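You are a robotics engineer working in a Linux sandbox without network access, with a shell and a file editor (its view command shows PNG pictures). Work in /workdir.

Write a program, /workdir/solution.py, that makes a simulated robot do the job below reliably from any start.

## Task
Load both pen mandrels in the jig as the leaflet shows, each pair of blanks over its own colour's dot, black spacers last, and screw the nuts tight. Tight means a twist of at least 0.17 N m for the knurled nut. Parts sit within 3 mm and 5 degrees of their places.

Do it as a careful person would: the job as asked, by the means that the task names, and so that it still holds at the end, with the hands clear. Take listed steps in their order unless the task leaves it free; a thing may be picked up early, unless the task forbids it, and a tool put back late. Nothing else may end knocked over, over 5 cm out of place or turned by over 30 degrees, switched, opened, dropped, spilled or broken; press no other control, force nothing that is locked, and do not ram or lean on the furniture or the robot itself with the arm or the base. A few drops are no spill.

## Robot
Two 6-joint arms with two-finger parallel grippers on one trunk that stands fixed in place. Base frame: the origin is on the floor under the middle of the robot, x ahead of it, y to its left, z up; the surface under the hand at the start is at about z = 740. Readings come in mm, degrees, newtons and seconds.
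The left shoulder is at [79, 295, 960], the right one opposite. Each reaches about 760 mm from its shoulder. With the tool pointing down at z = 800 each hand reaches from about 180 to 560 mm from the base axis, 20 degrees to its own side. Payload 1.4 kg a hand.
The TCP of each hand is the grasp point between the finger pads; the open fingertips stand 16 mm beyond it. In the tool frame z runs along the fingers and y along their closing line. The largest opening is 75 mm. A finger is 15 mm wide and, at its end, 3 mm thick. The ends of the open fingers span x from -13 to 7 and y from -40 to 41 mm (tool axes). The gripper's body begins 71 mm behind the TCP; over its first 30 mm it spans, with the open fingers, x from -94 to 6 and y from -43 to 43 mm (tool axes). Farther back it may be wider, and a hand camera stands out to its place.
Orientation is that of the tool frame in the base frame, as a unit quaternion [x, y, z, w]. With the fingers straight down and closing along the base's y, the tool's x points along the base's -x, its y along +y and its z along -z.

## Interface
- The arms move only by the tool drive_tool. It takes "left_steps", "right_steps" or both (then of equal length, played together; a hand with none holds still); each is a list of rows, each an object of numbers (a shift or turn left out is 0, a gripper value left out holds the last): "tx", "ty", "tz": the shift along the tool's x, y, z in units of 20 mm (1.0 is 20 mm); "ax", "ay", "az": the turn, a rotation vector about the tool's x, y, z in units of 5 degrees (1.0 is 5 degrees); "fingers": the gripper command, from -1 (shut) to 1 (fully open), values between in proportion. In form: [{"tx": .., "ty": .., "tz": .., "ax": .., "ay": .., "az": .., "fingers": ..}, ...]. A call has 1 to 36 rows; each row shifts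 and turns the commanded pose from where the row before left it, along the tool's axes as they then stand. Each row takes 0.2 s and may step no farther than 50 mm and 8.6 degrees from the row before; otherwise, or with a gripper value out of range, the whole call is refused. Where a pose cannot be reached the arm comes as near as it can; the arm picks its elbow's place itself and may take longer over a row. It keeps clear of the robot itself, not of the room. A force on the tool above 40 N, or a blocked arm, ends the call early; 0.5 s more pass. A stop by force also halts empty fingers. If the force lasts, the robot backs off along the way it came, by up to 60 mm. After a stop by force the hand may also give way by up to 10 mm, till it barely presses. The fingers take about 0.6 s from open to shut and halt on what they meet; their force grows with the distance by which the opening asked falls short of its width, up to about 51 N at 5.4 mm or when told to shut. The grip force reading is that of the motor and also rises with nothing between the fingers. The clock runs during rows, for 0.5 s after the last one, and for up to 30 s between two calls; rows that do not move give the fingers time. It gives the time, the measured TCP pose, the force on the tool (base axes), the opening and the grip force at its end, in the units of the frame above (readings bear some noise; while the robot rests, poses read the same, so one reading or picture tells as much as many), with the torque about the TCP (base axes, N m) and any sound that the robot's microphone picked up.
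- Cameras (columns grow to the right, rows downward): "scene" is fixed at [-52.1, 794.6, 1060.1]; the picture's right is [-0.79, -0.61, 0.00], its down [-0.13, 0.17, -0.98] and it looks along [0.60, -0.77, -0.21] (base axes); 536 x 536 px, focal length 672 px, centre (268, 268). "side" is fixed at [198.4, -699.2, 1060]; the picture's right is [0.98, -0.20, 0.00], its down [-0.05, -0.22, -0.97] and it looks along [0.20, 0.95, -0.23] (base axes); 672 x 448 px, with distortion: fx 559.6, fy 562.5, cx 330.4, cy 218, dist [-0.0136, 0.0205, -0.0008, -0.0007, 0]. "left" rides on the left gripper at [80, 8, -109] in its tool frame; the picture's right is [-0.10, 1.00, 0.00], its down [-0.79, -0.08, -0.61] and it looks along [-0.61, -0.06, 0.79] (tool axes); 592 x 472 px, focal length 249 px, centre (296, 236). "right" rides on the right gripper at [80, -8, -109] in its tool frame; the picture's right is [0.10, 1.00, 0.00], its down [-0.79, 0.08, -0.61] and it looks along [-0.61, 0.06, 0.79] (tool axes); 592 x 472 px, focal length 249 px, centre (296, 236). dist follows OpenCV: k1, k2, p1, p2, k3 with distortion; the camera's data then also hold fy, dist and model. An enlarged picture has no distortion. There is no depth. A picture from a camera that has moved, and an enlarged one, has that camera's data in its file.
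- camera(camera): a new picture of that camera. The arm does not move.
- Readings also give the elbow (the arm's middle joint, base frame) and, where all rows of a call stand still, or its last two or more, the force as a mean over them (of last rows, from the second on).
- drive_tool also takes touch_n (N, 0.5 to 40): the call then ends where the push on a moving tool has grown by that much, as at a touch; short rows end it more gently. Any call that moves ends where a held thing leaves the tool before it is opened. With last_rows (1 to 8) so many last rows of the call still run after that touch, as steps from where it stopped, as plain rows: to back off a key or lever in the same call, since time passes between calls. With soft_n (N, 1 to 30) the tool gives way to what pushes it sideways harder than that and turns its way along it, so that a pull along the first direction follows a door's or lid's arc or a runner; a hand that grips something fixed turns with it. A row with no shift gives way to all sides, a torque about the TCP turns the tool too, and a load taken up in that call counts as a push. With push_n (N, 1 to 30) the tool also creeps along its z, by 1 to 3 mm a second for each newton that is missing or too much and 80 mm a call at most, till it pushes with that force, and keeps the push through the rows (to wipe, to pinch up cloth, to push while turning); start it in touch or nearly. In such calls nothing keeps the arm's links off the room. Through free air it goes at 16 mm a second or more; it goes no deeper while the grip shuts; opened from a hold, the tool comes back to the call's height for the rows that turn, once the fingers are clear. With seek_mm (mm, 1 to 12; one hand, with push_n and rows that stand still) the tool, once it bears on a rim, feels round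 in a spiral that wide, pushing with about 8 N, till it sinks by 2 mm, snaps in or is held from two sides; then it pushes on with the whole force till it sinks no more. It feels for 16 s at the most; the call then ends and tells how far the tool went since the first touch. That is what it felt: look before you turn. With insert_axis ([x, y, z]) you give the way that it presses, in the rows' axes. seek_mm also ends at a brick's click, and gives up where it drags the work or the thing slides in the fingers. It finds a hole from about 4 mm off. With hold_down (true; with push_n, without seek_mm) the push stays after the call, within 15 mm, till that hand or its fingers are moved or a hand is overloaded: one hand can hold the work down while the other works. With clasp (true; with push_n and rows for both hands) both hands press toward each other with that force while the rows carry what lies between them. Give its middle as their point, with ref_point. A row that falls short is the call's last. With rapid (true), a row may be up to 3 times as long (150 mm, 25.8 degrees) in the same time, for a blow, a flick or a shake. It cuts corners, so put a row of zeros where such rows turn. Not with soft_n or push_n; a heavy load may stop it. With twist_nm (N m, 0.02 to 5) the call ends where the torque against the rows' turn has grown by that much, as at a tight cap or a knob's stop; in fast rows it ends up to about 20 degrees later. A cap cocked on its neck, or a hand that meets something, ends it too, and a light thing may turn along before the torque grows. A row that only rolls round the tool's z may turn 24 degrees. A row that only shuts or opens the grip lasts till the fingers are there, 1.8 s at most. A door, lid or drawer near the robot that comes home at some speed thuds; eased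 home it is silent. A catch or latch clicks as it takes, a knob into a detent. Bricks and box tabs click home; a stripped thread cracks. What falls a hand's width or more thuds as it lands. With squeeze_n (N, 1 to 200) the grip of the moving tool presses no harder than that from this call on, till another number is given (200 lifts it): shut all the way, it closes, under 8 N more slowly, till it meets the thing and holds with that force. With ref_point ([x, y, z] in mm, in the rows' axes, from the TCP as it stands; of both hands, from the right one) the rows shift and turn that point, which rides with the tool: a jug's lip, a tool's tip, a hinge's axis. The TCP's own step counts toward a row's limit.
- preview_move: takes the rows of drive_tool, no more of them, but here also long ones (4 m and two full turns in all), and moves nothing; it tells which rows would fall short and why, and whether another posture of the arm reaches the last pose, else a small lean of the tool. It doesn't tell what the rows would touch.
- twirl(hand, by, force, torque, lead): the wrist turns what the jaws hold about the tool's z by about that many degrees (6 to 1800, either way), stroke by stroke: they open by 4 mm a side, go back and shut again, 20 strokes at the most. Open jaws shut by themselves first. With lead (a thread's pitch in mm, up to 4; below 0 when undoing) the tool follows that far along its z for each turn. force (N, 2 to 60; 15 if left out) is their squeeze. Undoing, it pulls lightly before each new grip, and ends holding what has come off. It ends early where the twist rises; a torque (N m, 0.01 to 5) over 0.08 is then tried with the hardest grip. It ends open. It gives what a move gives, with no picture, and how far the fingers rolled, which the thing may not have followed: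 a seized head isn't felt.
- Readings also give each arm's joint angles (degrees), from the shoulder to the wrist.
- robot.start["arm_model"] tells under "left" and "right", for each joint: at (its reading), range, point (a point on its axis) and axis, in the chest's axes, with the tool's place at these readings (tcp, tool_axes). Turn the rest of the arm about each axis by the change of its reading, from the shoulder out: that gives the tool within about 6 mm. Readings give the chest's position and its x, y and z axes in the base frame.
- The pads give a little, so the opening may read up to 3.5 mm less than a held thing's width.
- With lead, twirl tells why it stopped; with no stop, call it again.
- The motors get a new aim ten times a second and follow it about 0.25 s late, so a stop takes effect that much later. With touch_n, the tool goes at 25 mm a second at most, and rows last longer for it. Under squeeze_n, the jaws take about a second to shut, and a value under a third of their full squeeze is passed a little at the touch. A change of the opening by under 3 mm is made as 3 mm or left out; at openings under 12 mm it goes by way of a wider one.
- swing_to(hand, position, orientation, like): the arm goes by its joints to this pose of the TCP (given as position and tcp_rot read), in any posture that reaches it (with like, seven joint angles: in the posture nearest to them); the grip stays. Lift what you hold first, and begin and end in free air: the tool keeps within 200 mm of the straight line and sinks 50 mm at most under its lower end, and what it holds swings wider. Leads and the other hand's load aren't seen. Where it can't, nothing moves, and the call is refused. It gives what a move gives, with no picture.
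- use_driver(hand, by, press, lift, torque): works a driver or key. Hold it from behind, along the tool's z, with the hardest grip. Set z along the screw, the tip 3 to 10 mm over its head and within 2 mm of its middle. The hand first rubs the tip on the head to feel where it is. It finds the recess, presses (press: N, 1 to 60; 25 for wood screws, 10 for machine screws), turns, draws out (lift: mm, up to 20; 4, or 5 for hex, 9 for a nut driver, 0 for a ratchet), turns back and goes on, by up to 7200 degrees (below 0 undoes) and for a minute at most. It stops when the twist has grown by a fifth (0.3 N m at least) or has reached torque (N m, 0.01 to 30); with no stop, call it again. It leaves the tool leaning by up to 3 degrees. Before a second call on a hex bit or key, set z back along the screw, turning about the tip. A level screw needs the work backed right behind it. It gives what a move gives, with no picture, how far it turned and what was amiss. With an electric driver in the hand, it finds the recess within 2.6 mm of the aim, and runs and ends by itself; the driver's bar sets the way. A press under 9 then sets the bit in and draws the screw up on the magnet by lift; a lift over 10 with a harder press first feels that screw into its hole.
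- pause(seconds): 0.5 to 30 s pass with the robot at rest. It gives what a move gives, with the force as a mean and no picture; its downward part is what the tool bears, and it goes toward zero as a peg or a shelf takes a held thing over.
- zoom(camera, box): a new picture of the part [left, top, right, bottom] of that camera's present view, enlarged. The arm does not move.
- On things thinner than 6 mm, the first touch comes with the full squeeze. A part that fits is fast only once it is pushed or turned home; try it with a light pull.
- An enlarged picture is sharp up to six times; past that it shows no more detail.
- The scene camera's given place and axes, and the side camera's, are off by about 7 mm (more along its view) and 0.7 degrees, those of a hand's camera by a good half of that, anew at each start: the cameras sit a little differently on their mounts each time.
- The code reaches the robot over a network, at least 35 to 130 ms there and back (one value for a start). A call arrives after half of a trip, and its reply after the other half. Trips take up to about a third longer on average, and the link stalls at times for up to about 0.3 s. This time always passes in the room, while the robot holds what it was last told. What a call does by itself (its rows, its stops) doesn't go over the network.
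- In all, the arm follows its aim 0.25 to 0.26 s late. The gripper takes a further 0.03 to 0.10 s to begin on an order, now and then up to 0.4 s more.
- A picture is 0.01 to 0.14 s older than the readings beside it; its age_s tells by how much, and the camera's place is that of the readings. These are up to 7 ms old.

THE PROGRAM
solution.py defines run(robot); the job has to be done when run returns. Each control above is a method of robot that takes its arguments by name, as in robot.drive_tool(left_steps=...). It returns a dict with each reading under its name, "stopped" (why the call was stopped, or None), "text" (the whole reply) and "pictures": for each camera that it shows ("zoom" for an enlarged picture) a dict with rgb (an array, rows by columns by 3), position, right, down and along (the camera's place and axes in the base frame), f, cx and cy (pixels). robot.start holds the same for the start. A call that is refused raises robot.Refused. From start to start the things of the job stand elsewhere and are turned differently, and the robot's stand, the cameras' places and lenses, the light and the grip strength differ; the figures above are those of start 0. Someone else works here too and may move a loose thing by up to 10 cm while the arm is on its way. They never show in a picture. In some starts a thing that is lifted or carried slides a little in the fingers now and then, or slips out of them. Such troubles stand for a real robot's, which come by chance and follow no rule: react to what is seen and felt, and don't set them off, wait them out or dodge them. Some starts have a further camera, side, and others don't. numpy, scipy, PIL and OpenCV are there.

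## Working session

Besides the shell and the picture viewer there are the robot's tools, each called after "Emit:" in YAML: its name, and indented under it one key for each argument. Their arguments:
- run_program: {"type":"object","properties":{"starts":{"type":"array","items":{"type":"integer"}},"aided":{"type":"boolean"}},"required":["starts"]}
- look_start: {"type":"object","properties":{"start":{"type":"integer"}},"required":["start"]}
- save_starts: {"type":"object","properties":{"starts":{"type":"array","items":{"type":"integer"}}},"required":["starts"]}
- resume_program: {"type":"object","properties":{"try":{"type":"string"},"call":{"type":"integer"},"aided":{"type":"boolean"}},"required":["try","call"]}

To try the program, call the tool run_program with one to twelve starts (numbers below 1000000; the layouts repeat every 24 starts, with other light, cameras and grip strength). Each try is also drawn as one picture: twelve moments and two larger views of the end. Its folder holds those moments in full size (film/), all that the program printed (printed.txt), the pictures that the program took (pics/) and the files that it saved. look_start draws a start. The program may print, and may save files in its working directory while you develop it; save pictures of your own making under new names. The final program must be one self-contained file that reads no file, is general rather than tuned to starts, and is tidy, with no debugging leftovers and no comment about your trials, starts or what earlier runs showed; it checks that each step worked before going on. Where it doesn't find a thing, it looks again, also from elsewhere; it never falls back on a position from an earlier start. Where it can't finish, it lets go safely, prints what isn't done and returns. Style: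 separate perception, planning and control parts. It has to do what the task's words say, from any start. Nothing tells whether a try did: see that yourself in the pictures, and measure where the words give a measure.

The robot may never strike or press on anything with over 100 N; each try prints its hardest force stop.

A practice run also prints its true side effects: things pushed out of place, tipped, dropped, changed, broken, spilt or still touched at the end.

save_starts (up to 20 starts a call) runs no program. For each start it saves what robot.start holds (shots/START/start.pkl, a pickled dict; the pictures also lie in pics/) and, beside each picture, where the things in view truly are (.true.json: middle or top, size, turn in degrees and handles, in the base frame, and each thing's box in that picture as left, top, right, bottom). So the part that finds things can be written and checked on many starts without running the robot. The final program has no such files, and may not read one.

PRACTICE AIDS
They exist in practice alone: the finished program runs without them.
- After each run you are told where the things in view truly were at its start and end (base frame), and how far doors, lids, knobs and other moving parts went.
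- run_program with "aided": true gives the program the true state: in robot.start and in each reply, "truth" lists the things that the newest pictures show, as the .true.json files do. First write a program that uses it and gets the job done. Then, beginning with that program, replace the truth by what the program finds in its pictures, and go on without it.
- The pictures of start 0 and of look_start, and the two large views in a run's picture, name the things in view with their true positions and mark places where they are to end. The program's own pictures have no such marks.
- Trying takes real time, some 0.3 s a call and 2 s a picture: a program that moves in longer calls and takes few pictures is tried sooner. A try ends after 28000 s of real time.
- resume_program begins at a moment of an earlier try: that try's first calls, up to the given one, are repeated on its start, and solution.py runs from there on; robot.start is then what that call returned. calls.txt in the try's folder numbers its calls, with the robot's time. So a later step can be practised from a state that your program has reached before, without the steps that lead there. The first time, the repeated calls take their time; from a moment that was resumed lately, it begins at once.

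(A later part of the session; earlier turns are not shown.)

```bash
cd /workdir; sed -n 1,300p src/d_planning.py
```

```text
# ======================================================================================
# Planning
# ======================================================================================

FAR = 60.0                                               # clearances count up to this


def finger_balls():
    """Balls (x, y, z, radius) that fill one finger; y counts from its inner face."""
    balls = []
    for z in (14, 10.5, 6, 0.5, -6, -14, -23, -33, -44, -56):
        radius = (3 + 0.3 * (16 - z)) / 2
        low, high = np.interp(z, [-56, -44, -23, 14], [-98, -84, -44, -6.5]) + 1.3 * radius, 6.5 - radius
        balls += [(x, radius, z, radius) for x in np.linspace(low, high, int((high - low) / radius / 1.6) + 2)]
    return np.array(balls)


FINGER_BALLS = finger_balls()
HAND_BALLS = np.array([(x, y, -75, 14) for x in (-83, -63, -44, -25, -5) for y in (-32, -11, 11, 32)]
                      + [(-80, 0, -96, 16)] + [(-43, 0, z, 31) for z in (-105, -130, -155, -178)]
                      + [(x, 0, -118, 9) for x in (0, 14, 28, 42, 56, 70)])
CAMERA_BALL = np.array([0, 0, -12, 19.0])                # in the camera's axes


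def prisms(body):
    """Rounded prisms (half x, half y, rounding, low, high) that bound a body."""
    if body.kind == "jig":
        return [(*JIG_HALF, 0, 0, JIG_HEIGHT), (*JIG_FOOT, 0, 0, FOOT_HEIGHT)]
    if body.kind == "rack":
        return [(*RACK_HALF, 0, 0, RACK_HEIGHT), (*RACK_FOOT, 0, 0, FOOT_HEIGHT)]
    if body.kind == "mandrel":
        return [(0, 0, SHANK_RADIUS, 0, SHANK), (0, 0, COLLAR_FLAT * 1.15, SHANK, COLLAR_TOP),
                (0, 0, ROD_RADIUS, COLLAR_TOP, MANDREL)]
    radius, height = PARTS[body.kind]
    return [(radius, radius, 0, 0, height) if body.kind in BLANKS else (0, 0, radius, 0, height)]


def block(low, high):
    """An upright box as a solid."""
    return pose_of(np.add(low, high) / 2, np.eye(3)), np.subtract(high, low) / 2, 0.0


def solids_of(body):
    berth = 2.5 * (body.kind in BLANKS)                  # a blank tips over easily
    return [(pose_of(body.point([0, 0, (low + high) / 2]), body.axes), np.array([x, y, (high - low) / 2 + berth]),
             rounding + berth) for x, y, rounding, low, high in prisms(body)]


def column(place, radius, height=75.0):
    return pose_of(place + height / 2 * UP, np.eye(3)), np.array([0, 0, height / 2]), radius


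def balls_of(body):
    """Balls that cover a body, in the frame that it is posed in."""
    balls = []
    for x, y, rounding, low, high in prisms(body):
        radius = np.hypot(x, y) + rounding
        inset = min(radius, (high - low) / 2)
        for z in np.linspace(low + inset, high - inset, int((high - low) / (radius + 6)) + 1):
            balls.append((*body.point([0, 0, z]), radius))
    return np.array(balls)


def hulls_of(body):
    """Sets of points whose hulls cover a body."""
    return [body.point(np.vstack([arc(np.hypot(x, y) + rounding + 1, z, 12)[:, :3] for z in (low - 0.5, high + 0.5)]))
            for x, y, rounding, low, high in prisms(body)]


def distances(points, solids):
    """From each point to the nearest solid."""
    flat = points.reshape(-1, 3)
    nearest = np.full(len(flat), 2 * FAR)
    columns = np.ascontiguousarray(flat.T)
    for pose, half, rounding in solids:
        bounds = np.abs(pose[:3, :3]) @ (half + [rounding, rounding, 0]) + 1.5 * FAR
        near = np.flatnonzero((np.abs(columns - pose[:3, 3:]) < bounds[:, None]).all(0))
        x, y, z = np.abs(pose[:3, :3].T @ (columns[:, near] - pose[:3, 3:])) - half[:, None]
        side = np.hypot(np.maximum(x, 0), np.maximum(y, 0)) + np.minimum(np.maximum(x, y), 0) - rounding
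        gap = np.hypot(np.maximum(side, 0), np.maximum(z, 0)) + np.minimum(np.maximum(side, z), 0)
        nearest[near] = np.minimum(nearest[near], gap)
    return nearest.reshape(points.shape[:-1])


class World:
    """What is known to be on the table."""
    STAND = [block((-200, -420, 770), (160, 420, 850))]
    UNSEEN = [block((AREA[0][0], -1000, TABLE), (1200, 1000, TABLE + RACK_SEAT + MANDREL + 5))]

    def __init__(self):
        self.bodies, self.jig, self.clutter = [], None, list(self.UNSEEN)
        self.stacks, self.spots, self.mishaps = [], None, []

    def solids(self, without=()):
        return self.STAND + self.clutter + [solid for body in self.bodies if body not in without
                                            for solid in solids_of(body)]

    def of_kind(self, *kinds):
        return [body for body in self.bodies if body.kind in kinds]

    def loose(self, *kinds):
        """Those that are not yet in the jig."""
        return [body for body in self.of_kind(*kinds) if not any(body in stack.bodies for stack in self.stacks)]

    def missing(self):
        """The kinds of which the map holds too few."""
        return [kind for kind, count in COUNTS.items() if len(self.of_kind(kind)) < count]

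    def misgivings(self, chain, poses):
        """What it costs to use tool poses like those at which a step has failed."""
        return sum(3.0 * (np.linalg.norm(difference(poses, pose) * TURN_WEIGHT, axis=-1) < 90)
                   for other, pose in self.mishaps if other is chain)

    def changed(self, without, added=()):
        other = copy(self)
        other.bodies = [body for body in self.bodies if body not in without] + list(added)
        return other

    def mark_spots(self):
        """Places to put a part down at: those amid the things that stand on the table."""
        known = np.array([body.at[:2] for body in self.bodies], np.float32)
        grid = np.stack(np.meshgrid(*[np.arange(*ends, 20.0) for ends in AREA], TABLE), -1).reshape(-1, 3)
        hull = cv2.convexHull(known)
        self.spots = grid[[cv2.pointPolygonTest(hull, (x, y), True) > 5 for x, y, _ in grid]]


def arm_balls(chain, joints, gap, load=None):
    """Centres and radii of balls that cover forearm, hand and load."""
    links = chain.links(joints)
    tool = links[..., 5, :, :] @ chain.tool
    camera = [*carried(chain.mount(), CAMERA_BALL[None, :3])[0], CAMERA_BALL[3]]
    balls = np.vstack([FINGER_BALLS, FINGER_BALLS * [1, -1, 1, 1], HAND_BALLS, camera] + ([balls_of(load)] if load else []))
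    sides = np.sign(balls[:, 1:2]) * (np.arange(len(balls)) < 2 * len(FINGER_BALLS))[:, None]
    centres = carried(tool, balls[:, :3]) + sides * (np.asarray(gap)[..., None] / 2 * tool[..., :3, 1])[..., None, :]
    elbow, wrist, knuckle, palm = np.moveaxis(chain.riding(links, chain.points)[..., 2:, :], -2, 0)
    limb = [wrist + share * (elbow - wrist) for share in (0, 0.17, 0.34, 0.5)] + [knuckle + (knuckle - palm) / 3]
    return np.concatenate([centres, np.stack(limb, -2)], -2), np.r_[balls[:, 3], [48] * len(limb)]


def clearance(chain, joints, solids, gap, load=None, table=True):
    """How far the arm, with this opening and load, stays from the solids and from the table."""
    centres, radii = arm_balls(chain, joints, gap, load)
    room = distances(centres, solids) - radii
    above = centres[..., 2] - radii - TABLE
    above[..., :0 if table else 2 * len(FINGER_BALLS)] = FAR
    return np.minimum(np.minimum(room, above).min(-1), FAR)


# ---- Ways through free air -------------------------------------------------------------

LEVERS = np.array([9.0, 9.0, 7.0, 4.5, 3.5, 2.5])        # mm that a degree of each joint may move the hand


def span(a, b):
    return np.linalg.norm((a - b) * LEVERS, axis=-1)


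def route(chain, start, goal, solids, gap, load=None, margin=22.0):
    """Joint poses from start to goal that keep the margin, or as much of it as their ends allow."""
    ends = clearance(chain, np.array([start, goal]), solids, gap, load)
    places = chain.pose(np.array([start, goal]))[:, :3, 3]

    def free(joints):
        away = np.linalg.norm(chain.pose(joints)[:, None, :3, 3] - places, axis=-1)
        return clearance(chain, joints, solids, gap, load) >= np.minimum(margin, (ends - 1.5 + 0.08 * away).min(1))

    def passable(a, b):
        return free(np.linspace(a, b, int(span(a, b) / 14) + 3)[1:-1]).all()

    def shortened(way):
        last = next(k for k in range(len(way) - 1, 0, -1) if k == 1 or passable(way[0], way[k]))
        return [way[0]] + (shortened(way[last:]) if last < len(way) - 1 else [way[last]])

    if passable(start, goal):
        return [start, goal]
    random = np.random.default_rng(0)
    for count in (300, 900):
        share = np.clip(random.uniform(-0.4, 1.4, (count, 1)), 0, 1)
        scatter = (random.normal(size=(count, 6)) - [0, 0.8, 0, 0, 0, 0]) * random.uniform(2, 28, (count, 1)) * [0.4, 1, 1, 0.4, 0.4, 0.3]
        scatter[:, 3] -= scatter[:, 1:3].sum(1) * random.uniform(0.5, 1, count)   # the hand keeps most of its lean
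        nodes = np.clip(start + share * (goal - start) + scatter, *chain.limits.T)
        nodes = np.vstack([start, goal, nodes[free(nodes)]])
        tightness = clearance(chain, nodes, solids, gap, load).clip(10) ** -2.0
        costs, checked = (span(nodes[:, None], nodes) ** 2 + 60 ** 2) * (tightness + tightness[:, None]), set()
        for _ in range(200):
            before = dijkstra(costs, indices=1, return_predecessors=True)[1]
            if before[0] < 0:
                break
            way = [0]
            while way[-1] != 1:
                way.append(before[way[-1]])
            barred = [pair for pair in zip(way, way[1:]) if pair not in checked and not passable(*nodes[list(pair)])]
            if not barred:
                return shortened(nodes[way])
            checked.update(zip(way, way[1:]))
            for a, b in barred:
                costs[a, b] = costs[b, a] = 0
    return None


def paced(way, step):
    """Joint poses along a way, at most step apart, easing in and out."""
    lengths = np.r_[0, np.cumsum([max(span(a, b), np.abs(a - b).sum() * step / 7.5) for a, b in zip(way, way[1:])])]
    marks = [0.0]
    while marks[-1] < lengths[-1] or len(marks) < 2:
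        corner = np.abs(lengths - marks[-1]).min()
        marks.append(min(lengths[-1], marks[-1] + min(step, step / 3 + corner / 2)))
    return np.stack([np.interp(marks[1:], lengths, column) for column in np.transpose(way)], -1)


# ---- Places to look from ---------------------------------------------------------------

def in_sight(chain, joints, points, solids):
    """How well each pose's wide view would show each point, from 0 to 1."""
    cameras = chain.pose(joints) @ chain.mount()
    rays = points - cameras[:, None, :3, 3]
    local, length = rays @ cameras[:, :3, :3], np.linalg.norm(rays, axis=-1)
    across, down = np.moveaxis(local[..., :2] / np.maximum(local[..., 2:], 1), -1, 0)
    quality = ((np.abs(across) < 1.08) & (down > -0.86) & (down < -0.2)
               & (rays[..., 2] < -0.42 * length)) * np.clip((620 - length) / 200, 0, 1)
    rows, columns = np.nonzero(quality)
    toward = rays[rows, columns] / rays[rows, columns][:, 2:]
    for rise in (12, 32, 55):
        quality[rows, columns] *= distances(points[columns] + rise * toward, solids) > 4
    return quality


def viewpoints(chain, world, count, lowest, tilts, random):
    """Random poses in free air, with the hand no lower than lowest and leaning within tilts."""
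    azimuth, reach = random.uniform(-85, 85, count), random.uniform(230, 600, count)
    places = chain.points[0] * [1, 1, 0] + heading(azimuth) * reach[:, None]
    places[:, 2] = random.uniform(lowest, 1060, count)
    axes = tool_axes(azimuth + random.normal(0, 22, count), random.uniform(*tilts, count),
                     random.normal(0, 1, count) * random.choice([10, 50], count))
    joints, reached = chain.solve(pose_of(places, axes), rounds=10)
    joints = joints[reached]
    return joints[clearance(chain, joints, world.solids(), FULL_GAP) > 28]


# ---- Grips and transfers ---------------------------------------------------------------

AZIMUTHS = np.arange(0.0, 360.0, 10.0)
STAND_OFF = 45.0                                         # from where the hand comes to a rod, and leaves it
EASY = 10.0                                              # transfers that cost less leave the hand ample room
JAW_ROOM = 6.0                                           # between each open finger and the thing


@dataclass(frozen=True)
class Grip:
    """The tool leans by tilt from a thing's axis; its point pinch lies on that axis at height."""
    tilt: float
    height: float
    pinch: tuple
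    cost: float = 0.0
    lean: float = 0.0                                    # sideways; the closing fingers tip the thing by as much
    askew: float = 0.0                                   # from the faces of a blank

    def tool(self, azimuth):
        """The tool's pose in the thing's axes."""
        axes = yawed(azimuth + self.askew) @ turned([self.lean, 0, 0]) @ tool_axes(0, self.tilt)
        return pose_of(self.height * UP - axes @ self.pinch, axes)


def grips_for(body):
    """The grips with which a thing can be fitted."""
    if body.kind == "mandrel":
        return [Grip(tilt, height, (-1, 0, 3), abs(tilt - 62) / 10 + (height - 105) / 40)
                for tilt in (57, 62, 68, 75) for height in (105, 135)]
    if body.kind in BLANKS:
        return [Grip(tilt, height, (0, 0, 7), abs(tilt - 48) / 8 + (height - 30) / 10)
                for tilt, height in ((30, 30), (37, 30), (43, 30), (48, 30), (52, 38), (43, 38), (57, 42))]
    return [Grip(tilt, 8.2 + 1.5 * (body.kind == "spacer"), (1.5, 0, 12), abs(tilt - 45) / 8) for tilt in (25, 32, 39, 45, 49)]


def relay_grips(body):
    """The grips with which a part can be moved to a better place."""
    tilts = (4, 15, 25, 32, 39, 45)
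    if body.kind in BLANKS:
        return [Grip(tilt, 38, (0, 0, 7), abs(lean) / 3 + 3 * (askew != 0), lean, askew) for tilt in tilts
                for lean, askew in ((0, 0), (10, 0), (-10, 0), (0, 22), (0, 45), (0, -22))]
    return [Grip(tilt, min(body.height - 3.3, height) + tilt / 90 + abs(lean) / 9, (1.5, 0, 12),
                 abs(lean) / 5 + (height - 8) / 4, lean)
            for tilt in tilts for lean in (0, 10, -10, 20, -20) for height in (8, 14)[:1 + (body.kind == "spacer")]]


WRENCH_GRIPS = [Grip(tilt, 5.5, (-2, 0, 5), abs(tilt - 45) / 10) for tilt in (39, 45, 52, 60)]


def width_of(body, askew=0.0):
    """How far a body keeps the fingers apart."""
    across = np.abs(heading(askew)).sum()
    return 2 * across * (ROD_RADIUS if body.kind == "mandrel" else PARTS[body.kind][0])


def forward(poses):
    """The level direction in which the fingers point."""
    return unit(np.cross(poses[..., :3, 1], UP))
```

```bash
cd /workdir; sed -n 301,580p src/d_planning.py
```

```text
def slack_of(chain, joints):
    return np.minimum(joints - chain.limits[:, 0], chain.limits[:, 1] - joints).min(-1)


def stance_costs(chain, poses, stages, solids, gaps):
    """What it costs to work at each tool pose, by way of stages (back, up, least room); inf if barred."""
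    costs, rows = np.zeros(poses.shape[:-2]), np.ones(poses.shape[:-2], bool)
    joints, gaps = chain.guess(poses), np.broadcast_to(gaps, costs.shape)
    for back, up, least in stages:
        joints[rows], reached = chain.solve(shifted(poses[rows], up * UP - back * forward(poses[rows])), joints[rows], 10)
        rows[rows] = reached
        if not rows.any():
            break
        room = clearance(chain, joints[rows], solids, gaps[rows], table=False)
        slack = slack_of(chain, joints[rows])
        costs[rows] += 6 / np.clip(room - least + 1, 0.1, 14) + 3 / (np.minimum(slack, 15) + 1)
        rows[rows] = (room > least) & (slack > 1)
        if not rows.any():
            break
    stretch = np.maximum(level_distance(poses[..., :3, 3], chain.points[0]) - 500, 0) / 90
    return np.where(rows, costs + (np.abs(joints[..., 4] - 90) / 45) ** 2 + stretch ** 2, np.inf)


def hidden_share(chain, poses, body, solids):
    """How much of a part the solids hide from the camera at each tool pose."""
    eyes = (poses @ chain.mount())[..., None, :3, 3]
    radius, height = PARTS[body.kind]
    marks = body.point(np.vstack([arc(radius, z, 4)[:, :3] for z in (1, height / 2, height)]))
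    shares = np.linspace(0.05, 0.85, 18)[:, None, None, None, None]
    return (distances(marks + shares * (eyes - marks), solids) < 2).any(0).mean(-1)


def hover_height(body, grip):
    """How far above its grip the hand first stops."""
    return body.height - grip.height + 22


def pick_costs(chain, world, body, grips):
    """Costs of taking a body up, or of putting it down, by grip and azimuth."""
    solids, costs = world.solids([body]), np.full((len(grips), len(AZIMUTHS)), np.inf)
    columns = AZIMUTHS % (90 if body.kind in BLANKS else 10) == 0
    poses = body.pose @ np.array([grip.tool(AZIMUTHS[columns]) for grip in grips])
    if body.kind == "mandrel":
        stages, hidden = ((0, 0, 8), (STAND_OFF, 0, 8), (0, RACK_HEIGHT, 8)), 0.0
    else:
        high = np.array([hover_height(body, grip) for grip in grips])
        stages = ((0, 0, 2.5), (0, high.max() / 2, 2.5), (0, high.max(), 5))
        hidden = hidden_share(chain, shifted(poses, high[:, None, None] * UP), body, solids)
        hidden = np.where(hidden > 0.3, np.inf, 10 * hidden) + 2 * hidden_share(chain, poses, body, solids)
    gaps = np.c_[[width_of(body, grip.askew) + 2 * JAW_ROOM for grip in grips]]
    costs[:, columns] = stance_costs(chain, poses, stages, solids, gaps) + hidden + world.misgivings(chain, poses)
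    return costs + np.c_[[grip.cost for grip in grips]]


def clockwise_runs(costs):
    """For how many azimuths in a row, clockwise from each, the costs stay low."""
    return np.cumprod([np.roll(costs < 9, k, -1) for k in range(16)], 0).sum(0)


def fit_costs(chain, world, body, grips, stack):
    """Costs of fitting a body at its place in the jig, by grip and by azimuth from the jig's x."""
    poses = pose_of(stack.entry(body), world.jig.axes) @ np.array([grip.tool(AZIMUTHS) for grip in grips])
    depth = min(stack.entry(body)[2] - stack.seat(body)[2], 80)
    solids = world.solids((body, *stack.bodies))
    stages = ((0, 32, 10), (0, 0, 10), (0, -depth / 2, 8), (0, -depth, 6), (STAND_OFF, -depth, 8))
    costs = stance_costs(chain, poses, stages, solids, width_of(body) + 2 * JAW_ROOM) + world.misgivings(chain, poses)
    if body.kind in BLANKS:
        costs += 6 * (AZIMUTHS % 90 > 0) + np.abs(wrap(AZIMUTHS, 90)) / 10
    if body.kind == "nut":                               # its first turn should be a long one
        steps = clockwise_runs(costs)
        costs = np.where(steps > 4, costs / 2 + (16 - steps) / 3, np.inf)
    return costs


def feeling_round(radius):
    """Level offsets to try in turn: none at first, then round a circle."""
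    return [np.zeros(3), *(radius * heading(np.array([180.0, 0, 90, 270, 135, 315, 45, 225])))]


def free_depth(arm, pose, most, world):
    """How far the hand can sink from a pose, with a rod between its fingers."""
    depths = np.arange(most, 0, -2.0)[::-1]
    joints, reached = arm.chain.solve(shifted(pose, -np.outer(depths, UP)), arm.joints)
    free = reached & (clearance(arm.chain, joints, world.solids(), arm.gap + 8) > 3.5)
    return depths[np.cumprod(free) > 0].max(initial=0.0)


def free_turn(arm, pose, centre, solids):
    """How far the hand can swing from a pose, clockwise round the upright through centre."""
    angles = -np.arange(3.0, 160, 3)
    joints, reached = arm.chain.solve(swung(pose, centre, angles))
    free = (reached & (slack_of(arm.chain, joints) > 2) & (np.abs(joints[:, 4] - 90) < 60)
            & (clearance(arm.chain, joints, solids, 50) > 8))
    return angles[np.cumprod(free) > 0].min(initial=0.0)


def best_wrench(arms, world, stack):
    """The arm, grip and azimuth from which a nut on its rod can be turned farthest at a stroke."""
    nut, options = stack.bodies[-1], []
    poses = pose_of(nut.at, np.eye(3)) @ np.array([grip.tool(AZIMUTHS) for grip in WRENCH_GRIPS])
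    for arm in arms:
        costs = stance_costs(arm.chain, poses, ((0, 0, 8), (0, -8, 8), (STAND_OFF, 0, 8)), world.solids(stack.bodies), 50)
        costs = costs / 3 - clockwise_runs(costs) + np.c_[[grip.cost for grip in WRENCH_GRIPS]]
        grip, azimuth = np.unravel_index(costs.argmin(), costs.shape)
        options.append((costs.min(), arm, WRENCH_GRIPS[grip], AZIMUTHS[azimuth]))
    return min(options, key=lambda option: option[0])[1:]


class Stack:
    """One socket of the jig and what stands in it, from the mandrel up."""

    def __init__(self, jig, side):
        self.colour, self.bodies = jig.colours[side > 0], []
        self.socket, self.tight = jig.point([0, side * SOCKET_OFFSET, JIG_HEIGHT]), False

    @property
    def needs(self):
        """The kind of thing that comes next; None when all are on."""
        kind = (*ORDER, None)[len(self.bodies)]
        return self.colour if kind == "blank" else kind

    @property
    def filled(self):
        """How high up the mandrel its parts reach."""
        return FIRST_SEAT + sum(part.height for part in self.bodies[1:])

    def shift(self, change):
        for body in self.bodies:
            body.at = body.at + change

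    def entry(self, body):
        """Where the body's lower face meets the socket or the rod."""
        return self.bodies[0].top if self.bodies and body.kind != "mandrel" else self.socket

    def seat(self, body):
        if body.kind == "mandrel":
            return self.socket - (SHANK + SOCKET_DEPTH) * UP
        return self.bodies[0].point(self.filled * UP)


@dataclass(eq=False)
class Transfer:
    """One arm takes a body with a grip and brings it to a stack, or to a spot on the table."""
    arm: object
    body: Body
    grip: Grip
    taking: float                                        # azimuths, in the body's and in the goal's axes
    leaving: float
    goal: object
    cost: float


def best_transfer(arm, body, grips, taking, leaving, goal):
    """The cheapest pairing of the costs of taking a body and of leaving it."""
    costs = taking[:, :, None] + leaving[:, None, :]
    if body.kind == "mandrel":                           # its hexagon has to meet the socket's
        costs = costs + np.where((AZIMUTHS[:, None] - AZIMUTHS - HEX_TURN) % 60 == 0, 0, np.inf)
    grip, first, second = np.unravel_index(costs.argmin(), costs.shape)
    return Transfer(arm, body, grips[grip], AZIMUTHS[first], AZIMUTHS[second], goal, costs.min())


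def cheapest(transfers):
    return min((each for each in transfers if each and each.cost < np.inf), key=lambda each: each.cost, default=None)


def direct_transfer(arms, world, bodies, stack):
    """The best way to bring one of the bodies to the stack in one go; None if there is none."""
    options = []
    for arm, body in product(arms, bodies):
        grips = grips_for(body)
        taking = pick_costs(arm.chain, world, body, grips)
        if np.isfinite(taking).any():
            options.append(best_transfer(arm, body, grips, taking, fit_costs(arm.chain, world, body, grips, stack), stack))
    return cheapest(options)


def within_reach(arms, world, body, most=np.inf):
    """Whether a hand can take a part up at less than this cost."""
    return any(pick_costs(arm.chain, world, body, grips).min() < most
               for grips in (grips_for(body), relay_grips(body)) for arm in arms)


def relay(arms, world, body, suits):
    """A way to move a part to a free spot, where suits(world, part) holds; None if there is none."""
    grips, ways = relay_grips(body), []
    for arm in arms:
        taking = pick_costs(arm.chain, world, body, grips)
        best = [k for k in np.argsort(taking.min(1))[:6] if taking[k].min() < np.inf]
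        ways += [(arm, [grips[k] for k in best], taking[best])] * bool(best)
    room = distances(world.spots + 8 * UP, world.solids([body]))
    order = np.argsort(level_distance(world.spots, world.jig.point([-140, 0, 0])) / 8 - np.minimum(room, 70))
    found = []
    for spot in world.spots[order][room[order] > 30][:80 * bool(ways)]:
        if any(level_distance(spot, option.goal.at) < 35 for option in found):
            continue
        for yaw in (0, 30, -30) if body.kind in BLANKS else (0,):
            moved = replace(body, at=spot, axes=yawed(world.jig.yaw + yaw))
            after = world.changed([body], [moved])
            option = cheapest(best_transfer(arm, body, grips, taking,
                                            pick_costs(arm.chain, after, moved, [replace(grip, lean=0) for grip in grips]), moved)
                              for arm, grips, taking in ways)
            if option and suits(after, moved):
                found.append(option)
                break
        if len(found) > 2:
            break
    return cheapest(found)


def blockers_of(arms, world, body):
    """The fewest neighbours that keep the hands from a part; none if moving them would not help."""
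    blockers = sorted((other for other in world.loose(*PARTS) if other is not body and level_distance(other.at, body.at) < 190),
                      key=lambda other: -level_distance(other.at, body.at))
    if within_reach(arms, world, body) or not within_reach(arms, world.changed(blockers), body):
        return []
    for other in list(blockers):
        if within_reach(arms, world.changed([each for each in blockers if each is not other]), body):
            blockers.remove(other)
    return blockers


def clear_way(arms, world, body, depth=1):
    """A way to move one of the neighbours that keep the hands from a part."""
    blockers = blockers_of(arms, world, body)
    option = cheapest(relay(arms, world, other, lambda after, _: within_reach(arms, after.changed(blockers), body))
                      for other in blockers)
    return option or cheapest(clear_way(arms, world, other, depth - 1) for other in blockers if depth)


def suiting(arms, stacks, most):
    """A test of whether a part can be taken to one of the stacks at less than this cost."""
    def suits(world, part):
        direct = cheapest(direct_transfer(arms, world, [part], stack) for stack in stacks)
        return direct is not None and direct.cost < most
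    return suits


def bring_out(arms, world, bodies, stacks):
    """A step toward having one of these parts where it can be taken to one of the stacks."""
    for most in (EASY, np.inf):
        option = cheapest(relay(arms, world, body, suiting(arms, stacks, most)) for body in bodies)
        if option:
            return option
    return cheapest(clear_way(arms, world, body) for body in bodies)


def shut_in(arms, world):
    """The parts that the hands could hardly get at with the mandrels in the jig, and the stacks as they then are."""
    later = world.changed(world.loose("mandrel", *PARTS))
    stacks = [copy(stack) for stack in world.stacks]
    for stack in stacks:
        mandrel = Body("mandrel", np.zeros(3))
        stack.bodies = [replace(mandrel, at=stack.seat(mandrel))]
        later.clutter = later.clutter + [column(stack.socket, 18, MANDREL - SHANK)]
    return [part for part in world.loose(*PARTS) if not within_reach(arms, later, part, 8)], stacks


def next_transfer(arms, world):
    """What to move next, going through the leaflet's steps on both mandrels in turn."""
    level = min(len(stack.bodies) for stack in world.stacks)
    stacks = [stack for stack in world.stacks if len(stack.bodies) == level]
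    if not any(stack.bodies for stack in world.stacks):
        parts, later = shut_in(arms, world)
        for part in parts:
            early = bring_out(arms, world, [part], later)
            if early:
                return early
    option = cheapest(direct_transfer(arms, world, world.loose(stack.needs), stack) for stack in stacks)
    if option is None and level > 0:
        return cheapest(bring_out(arms, world, world.loose(stack.needs), [stack]) for stack in stacks)
    if level > 0 and option.cost > EASY + 1:
        detour = relay(arms, world, option.body, suiting(arms, [option.goal], EASY))
        return detour if detour and detour.cost + 3 < option.cost else option
    return option
```

```bash
cd /workdir; cat src/e_control.py src/f_survey.py
```

```text
# ======================================================================================
# Control
# ======================================================================================

# Degrees by which each joint trails its aim: without load, for each N m of load, and to one side.
FRICTION = np.array([0.37, 0.65, 1.0, 0.75, 0.85, 0.85])
LOAD_FRICTION = np.array([0, 0.095, 0, 0.25, 0, 0])
BIAS = np.array([0.0, -0.35, -0.1, 0.0, 0.0, 0.0])
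COMPLIANCE = np.array([0, 0.6, 0.7, 5, 5, 5])             # degrees for each N m that a held thing adds
STICTION = np.array([0.45, 0.6, 0.45, 0.4, 0.4, 0.35])
TAP_GAIN = np.array([0.45, 0.38, 0.48, 0.4, 0.42, 0.38])   # how far a joint follows a tap of one row
GEAR_PLAY, READING_NOISE = 0.15, 0.1


class Arm:
    """One arm with its hand and camera."""

    def __init__(self, robot, side, world):
        self.robot, self.side, self.world = robot, side, world
        self.chain = Chain(robot.start, side)
        self.play, self.joints, self.load = np.zeros(6), self.chain.zero, None
        self.stiction = np.array([STICTION] * 2)         # downward and upward, as last felt
        self.drift = np.zeros(6)                         # by how much moves have lately missed
        self.read(robot.start)
        self.aim = self.joints
        self.command = self.chain.read_pose(self.joints)

    # ---- Readings

    def read(self, reply):
        self.reply = reply
        pose = pose_of(self.reading("position"), Rotation.from_quat(self.reading("tcp_rot")).as_matrix())
        self.moved_to(self.chain.joints_at(pose, self.reading("joint angles")[JOINTS], [0.05] * 3 + [0.1] * 3))

    def reading(self, name):
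        return np.array(self.reply[f"{self.side}_{name}"], float)

    def moved_to(self, joints):
        change = joints - self.joints
        self.play = np.clip(self.play + change * (np.abs(change) > READING_NOISE) / GEAR_PLAY, -1, 1)
        self.joints = joints

    gap = property(lambda self: float(self.reading("finger_gap")))
    twist = property(lambda self: float(self.reading("torque")[2]))
    pose = property(lambda self: self.chain.pose(self.joints, self.play))
    held = property(lambda self: self.load.posed(self.pose @ self.load.pose))

    def view(self, box):
        """An enlarged picture, with the camera where it truly is."""
        view = View(self.robot.zoom(camera=self.side, box=[int(edge) for edge in box])["pictures"]["zoom"])
        tool = view.pose @ np.linalg.inv(self.chain.read_mount)
        self.moved_to(self.chain.joints_at(tool, self.joints, [0.05] * 3 + [0.01] * 3))
        view.pose = self.pose @ self.chain.mount()
        return view

    def wide_view(self):
        """The half of the picture that the hand leaves free, at twice the size."""
        width, height = self.frame.size // 2
        left, right = self.view((0, 0, width, height)), self.view((width, 0, 2 * width, height))
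        gain = np.median((left.rgb[:, -1] + 1.0) / (right.rgb[:, 0] + 1.0), 0)
        halves = [left.rgb / np.maximum(gain, 1), right.rgb * np.minimum(gain, 1)]
        left.rgb, left.pose = np.hstack(halves).round().astype(np.uint8), right.pose
        return left

    def close_view(self, points, border=8.0):
        """An enlarged picture of these points, with a border in mm."""
        frame = self.frame
        pixels = frame.project(points)
        reach = np.ptp(pixels, axis=0) / 2 + border * frame.focal / frame.depth(points).min()
        half = frame.size / 2 * np.clip((2 * reach / frame.size).max(), 1 / 6, 1)
        middle = np.clip((pixels.min(0) + pixels.max(0)) / 2, half, frame.size - half)
        return self.view(np.r_[middle - half, middle + half].round())

    @property
    def frame(self):
        """The camera as it now stands, without a new picture."""
        view = copy(self.chain.lens)
        view.pose = self.pose @ self.chain.mount()
        return view

    # ---- Moves

    def rows_to(self, aim, rapid):
        """The rows that take the commanded pose to these joint aims."""
        goal, rows = self.chain.read_pose(aim), []
        shift, turn = np.split(difference(goal, self.command), 2)
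        count = int(max(np.linalg.norm(shift) / 49, np.linalg.norm(turn) / 8.5) / (1 + 2 * rapid)) + 1
        for _ in range(count):
            values = np.r_[shift @ self.command[:3, :3] / 20, turn @ self.command[:3, :3] / 5] / count
            rows.append(dict(zip(("tx", "ty", "tz", "ax", "ay", "az"), values.tolist())))
            self.command = pose_of(self.command[:3, 3] + shift / count, turned(turn / count) @ self.command[:3, :3])
        self.command, self.aim = goal, aim
        self.moved_to(np.clip(self.joints, aim - 3.5 * FRICTION, aim + 3.5 * FRICTION))
        return rows

    def drive(self, aims, **options):
        """Go through joint aims, a row each."""
        self.send([row for aim in aims for row in self.rows_to(aim, "rapid" in options)], **options)

    def send(self, rows, **options):
        for first in range(0, len(rows), 36):
            self.read(self.robot.drive_tool(**{f"{self.side}_steps": rows[first:first + 36]}, **options))
            stopped = self.reply["stopped"] or any("out of reach" in key for key in self.reply) and "out of reach"
            if stopped:
                self.aim, self.command = self.joints, self.chain.read_pose(self.joints)
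                self.resync()
                raise Stopped(f"the {self.side} arm was stopped: {stopped}")

    def resync(self):
        """Tell the arm its commanded pose outright; rows only tell it steps, whose errors add up."""
        with suppress(self.robot.Refused):
            self.read(self.robot.swing_to(hand=self.side, position=self.command[:3, 3].tolist(),
                                          orientation=Rotation.from_matrix(self.command[:3, :3]).as_quat().tolist(),
                                          like=self.reading("joint angles").tolist()))

    def friction(self, joints):
        return FRICTION + LOAD_FRICTION * np.abs(self.chain.loads(joints))

    def bias(self, joints):
        """The middle of the friction's band: the aim that leaves each joint free of it."""
        if self.load is None:
            return BIAS + self.drift
        lifts = np.degrees(self.chain.jacobian(self.chain.links(joints), self.load.middle)[..., 2, :]) / 1000
        return BIAS + self.drift + COMPLIANCE * WEIGHTS[self.load.kind] * lifts

    def glide(self, way, rest=2, **options):
        """Go through joint poses, a row each, with aims that lead them by the friction."""
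        way = np.vstack([way] + [way[-1]] * rest)
        leads = [np.clip((self.aim - self.bias(self.joints) - self.joints) / self.friction(self.joints), -1, 1)]
        for step in np.diff(way, axis=0, prepend=[self.joints]):
            leads.append(np.clip(leads[-1] + step / 0.15, -1, 1))
        self.drive(way + self.bias(way) + leads[1:] * self.friction(way), **options)

    def tap(self, wanted):
        """Move the joints by small angles: a short, strong aim breaks their friction."""
        before, way = self.joints, np.sign(wanted)
        index = (way > 0).astype(int), np.arange(6)
        middle = before + self.bias(before)
        kick = way * (self.friction(before) + self.stiction[index]) + wanted / TAP_GAIN
        self.drive([middle, middle + kick, middle + wanted, middle + wanted], rapid=True)
        self.play[0] = 0.0                               # the jolt leaves the first joint anywhere in its play
        short = (np.abs(wanted) - (self.joints - before) * way) * np.abs(way)
        stuck = (short > 0.85 * np.abs(wanted)) & (way != 0)
        self.stiction[index] = np.clip(self.stiction[index] + 0.1 * stuck + np.clip(short, -0.25, 0.1) / 2, -0.3, 1.1)

    def miss(self, goal, point=(0, 0, 0)):
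        """The shift of a point of the tool, and the turn, that would take the tool to the goal."""
        offset = pose_of(point, np.eye(3))
        return difference(goal @ offset, self.pose @ offset)

    def settle(self, goal, level, upright, turn=1.0, point=(0, 0, 0), tries=16):
        """Bring the tool within these tolerances of the goal; tells whether that was reached."""
        allowed = np.array([level, level, upright, turn, turn, turn])
        for _ in range(tries):
            miss = self.miss(goal, point) / allowed
            if np.linalg.norm(miss) < 1:
                return True
            slope = self.chain.jacobian(self.chain.links(self.joints), point) / allowed[:, None]
            effects = np.linalg.norm(slope, axis=0)
            for held_still in (1e6, 0.0):                # the first joint has most play, so it is spared if it can be
                wanted = np.linalg.solve(slope.T @ slope + np.diag(0.03 * effects ** 2 + 0.3 + held_still * np.eye(6)[0]),
                                         slope.T @ miss)
                if np.linalg.norm(miss - slope @ wanted) < 0.8:
                    break
            if np.abs(wanted[:3]).max() > 1.0 or np.abs(wanted).max() > 2.0:
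                self.follow([self.reach(goal)], 12)
            else:
                worth = np.abs(wanted) * effects
                self.tap(np.clip(wanted, -0.6, 0.6) * (worth > min(0.3, worth.max() / 2)))
        return np.linalg.norm(self.miss(goal, point) / allowed) < 1

    def follow(self, way, step=45.0, rest=2):
        self.glide(paced([self.joints, *way], step), rest)

    def straight(self, *goals, step=9.0, **options):
        """Move the tool along straight lines through these poses."""
        pose, poses = self.pose, []
        for goal in goals:
            change = difference(goal, pose)
            count = int(np.linalg.norm(change * TURN_WEIGHT) / step) + 2
            shares = np.linspace(0, 1, count + 1)[1:, None]
            poses += list(pose_of(pose[:3, 3] + shares * change[:3], turned(shares * change[3:]) @ pose[:3, :3]))
            pose = goal
        way, reached = self.chain.solve(np.array(poses), self.joints)
        if not reached.all():
            raise Barred(f"the {self.side} arm can't go straight to its goal")
        self.glide(way, **options)

    def nodded(self, joints, depth):
        """These joints, with the hand lowered by the shoulder alone."""
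        return joints + [0, -depth / self.chain.jacobian(self.chain.links(joints))[2, 1], 0, 0, 0, 0]

    def nod(self, depth):
        """Lower the hand in a way that lets no other joint stray."""
        self.glide(np.linspace(self.joints, self.nodded(self.joints, depth), 6)[1:])

    def above(self, pose, depth):
        """The pose from which a nod of that depth leads to this one."""
        return self.chain.pose(self.nodded(self.reach(pose), -depth))

    def swing(self, pose, centre, first, last, step=6.0, **options):
        """Turn the tool from a pose about the upright through centre, from one angle to another."""
        count = int(abs(last - first) / step) + 2
        angles = np.interp(np.arange(1.0, count + 1), [0, 1, count - 1, count], [0, 0.5, count - 1.5, count - 1]) / (count - 1)
        way, reached = self.chain.solve(swung(pose, centre, first + angles * (last - first)))
        if not reached.all():
            raise Barred(f"the {self.side} arm can't swing round the nut")
        self.glide(way, **options)

    def back_off(self):
        """Out from between the things, by the way that leaves most room."""
        steps, options = np.linspace(0.2, 1, 5)[:, None], []
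        for back, up in ((0, 50), (STAND_OFF, 0), (STAND_OFF, 20), (30, 45), (0, 20)):
            goals = shifted(self.pose, steps * (up * UP - back * forward(self.pose)))
            joints, reached = self.chain.solve(goals, self.joints)
            if reached.all():
                options.append((clearance(self.chain, joints, self.world.solids(), self.gap, self.load).sum(), goals[-1]))
        if options:
            self.straight(max(options, key=lambda option: option[0])[1])

    def travel(self, goal):
        self.resync()
        way = route(self.chain, self.joints, goal, self.world.solids(), self.gap, self.load)
        if way is None:
            raise Barred(f"the {self.side} arm has no free way")
        moving = np.abs(goal - way[-2]) > 1.5
        self.follow(way[1:])
        self.drift += 0.2 * np.clip(goal - self.joints, -1, 1) * moving

    def reach(self, pose):
        """Joint readings for a pose near the present one, or else in the usual posture."""
        for near in (self.joints, None)[::1 if level_distance(pose[:3, 3], self.pose[:3, 3]) < 100 else -1]:
            joints, reached = self.chain.solve(pose, near)
            if reached:
                return joints
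        raise Barred(f"the {self.side} arm can't reach its goal")

    def rise(self):
        """From the start, straight up to over the tallest thing."""
        place = self.pose[:3, 3] * [1, 1, 0] + (TABLE + 312) * UP
        axes = tool_axes(bearing(place - self.chain.points[0]), 22)
        self.follow([self.chain.solve(pose_of(place, axes), self.joints)[0]])

    def park(self):
        """Out of the other arm's way."""
        outward = np.sign(self.chain.points[0, 1]) * 60
        place = self.chain.points[0] * [1, 1, 0] + 290 * heading(outward) + (TABLE + 315) * UP
        goal = self.chain.solve(pose_of(place, tool_axes(outward, 20)))[0]
        if span(goal, self.joints) > 60:
            self.travel(goal)

    # ---- Fingers

    def open(self, gap=FULL_GAP):
        self.load = None
        self.send([{"fingers": 2 * min(gap / FULL_GAP, 1.0) - 1}, {}])

    def shut(self, force):
        self.send([{"fingers": -1.0}, {}], squeeze_n=force)

class Survey:
    """Looks over the table with both hands, calibrates the arms and maps what it finds."""

    def __init__(self, arms, world):
        self.arms, self.world = arms, world
        self.shots, self.fingertips, self.places, self.calibrated = [], {}, [], False
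        self.random = np.random.default_rng(0)
        cells = np.stack(np.meshgrid(*[np.arange(*ends, 30) for ends in AREA], [TABLE + 6]), -1).reshape(-1, 3)
        self.cells = cells[np.min([level_distance(cells, arm.chain.points[0]) for arm in arms], 0) < 700]
        self.unseen = np.ones(len(self.cells))

    def take_turn(self, arm):
        for other in self.arms:
            if other is not arm:
                other.park()

    def shoot(self, arm):
        view = arm.wide_view()
        sightings = [(part.kind, view.project(part.middle), part.score, part.yaw) for part in find_parts(view, 0.52)]
        view.forget()
        self.unseen *= 1 - 0.75 * in_sight(arm.chain, arm.joints[None], self.cells, self.screens())[0]
        return Shot(arm.chain, arm.joints, arm.play, view, sightings)

    def screens(self):
        return [solid for body in self.world.of_kind("jig", "rack") for solid in solids_of(body)]

    def learn(self, arm):
        """Take a shot and let it correct the calibration."""
        known = [part for part, _ in gather(self.shots, 16)]
        self.shots.append(self.shoot(arm))
        if not self.calibrated:
            align(self.shots[-1], known)
            self.calibrate(22)

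    def calibrate(self, tolerance):
        return adjust([arm.chain for arm in self.arms], self.shots, gather(self.shots, tolerance), self.fingertips)

    def interest(self):
        """What a look at each cell is worth: most where it is unseen and near to known parts."""
        known = [part.at for part, _ in gather(self.shots, 16)] + self.places
        nearest = level_distance(self.cells[:, None], known or [[400.0, 0, TABLE]]).min(1)
        return self.unseen * (0.15 + np.exp(-(nearest / 170) ** 2))

    def go_to_best(self, arm, poses, merit):
        for index in np.argsort(-merit)[:8]:
            way = route(arm.chain, arm.joints, poses[index], self.world.solids(), arm.gap, arm.load)
            if way:
                return arm.follow(way[1:], rest=4)
        raise Trouble(f"the {arm.side} arm finds no place to look from")

    def explore(self, arm, looks):
        """Look from above at the parts of the table that have been seen least."""
        self.take_turn(arm)
        poses = viewpoints(arm.chain, self.world, 900, TABLE + 295, (8, 38), self.random)
        sight = in_sight(arm.chain, poses, self.cells, self.screens())
        for _ in range(looks):
            marks = np.array([part.middle for part, _ in gather(self.shots, 16)]).reshape(-1, 3)
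            overlap = np.minimum(in_sight(arm.chain, poses, marks, self.screens()).sum(1), 4) + 0.5
            self.go_to_best(arm, poses, sight @ self.interest() * overlap)
            self.learn(arm)

    def refine(self, arm, looks):
        """Look at the parts from postures like those of the work, each unlike those before."""
        self.take_turn(arm)
        poses = viewpoints(arm.chain, self.world, 900, TABLE + 130, (20, 48), self.random)
        marks = np.array([part.middle for part, members in gather(self.shots, 12) if len(members) > 1])
        sight = np.minimum(in_sight(arm.chain, poses, marks, self.screens()).sum(1), 7)
        for _ in range(looks):
            before = np.array([shot.joints for shot in self.shots if shot.chain is arm.chain])
            self.go_to_best(arm, poses, sight * np.linalg.norm(poses[:, None] - before, axis=-1).min(1) ** 0.7)
            self.learn(arm)

    def see_fingertips(self, arm):
        views = [shot.view for shot in self.shots if shot.chain is arm.chain]
        own = copy(views[0])
        own.pose = arm.chain.mount()
        self.fingertips[arm.chain] = find_fingertips(views, own.project(FINGERTIP * [[1, -1, 1], [1, 1, 1]]))

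    def map_fixtures(self):
        views = [shot.view for shot in self.shots]
        jig, rack = find_jig(views), find_mandrels(views)
        if jig and rack:
            self.world.jig, self.world.bodies = jig, [jig, *rack]
        return bool(jig and rack)

    def map_parts(self):
        """Put the best-seen parts of each kind on the map; tells whether all are there."""
        self.world.bodies = [body for body in self.world.bodies if body not in self.world.loose(*PARTS)]
        views = [shot.view for shot in self.shots]
        for part, members in sorted(gather(self.shots, 10), key=lambda group: -group[0].score):
            if (len(self.world.of_kind(part.kind)) < COUNTS[part.kind] and len(members) > 1
                    and all(level_distance(part.at, other.at) > 12 for other in self.world.bodies)):
                self.world.bodies.append(confirm(part, views, [3, 3, 0, 0, 0, 10 * (part.kind in BLANKS)], (3, 2, 2)))
        return not self.world.missing()

    def map_clutter(self):
        solids = [solid for body in self.world.bodies for solid in solids_of(body)]
        circles = find_clutter([shot.view for shot in self.shots], lambda cells: distances(cells + UP, solids) < 25)
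        self.world.clutter = [column(place, radius + 20) for place, radius in circles]

    def review(self, lost):
        """Map the loose parts anew, after one was not where it should be."""
        self.places = [part.at for part in self.world.loose(*PARTS)] + [lost]
        self.shots, self.unseen = [], np.ones(len(self.cells))
        for attempt in range(5):
            for arm in sorted(self.arms, key=lambda arm: level_distance(arm.pose[:3, 3], lost)):
                self.explore(arm, 2 if attempt else 3)
            if self.map_parts():
                return
        raise Hopeless(f"a part is not found again ({', '.join(self.world.missing())})")

    def run(self):
        for arm in self.arms:
            arm.rise()
        for attempt in range(4):
            for arm in self.arms:
                self.explore(arm, 3 if attempt else 5)
            self.calibrate(14)
            if self.map_fixtures():
                break
        else:
            raise Trouble("the jig and the mandrels were not found")
        self.map_parts()
        self.map_clutter()
        for arm in self.arms[::-1]:
            self.refine(arm, 5)
            self.see_fingertips(arm)
        for attempt in range(4):
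            self.calibrate(10)
            if self.map_fixtures() and self.map_parts():
                break
            for arm in self.arms:
                self.explore(arm, 2)
        else:
            raise Trouble("not all parts were found")
        self.map_clutter()
        self.world.mark_spots()
        self.world.stacks, self.calibrated = [Stack(self.world.jig, side) for side in (1, -1)], True
```

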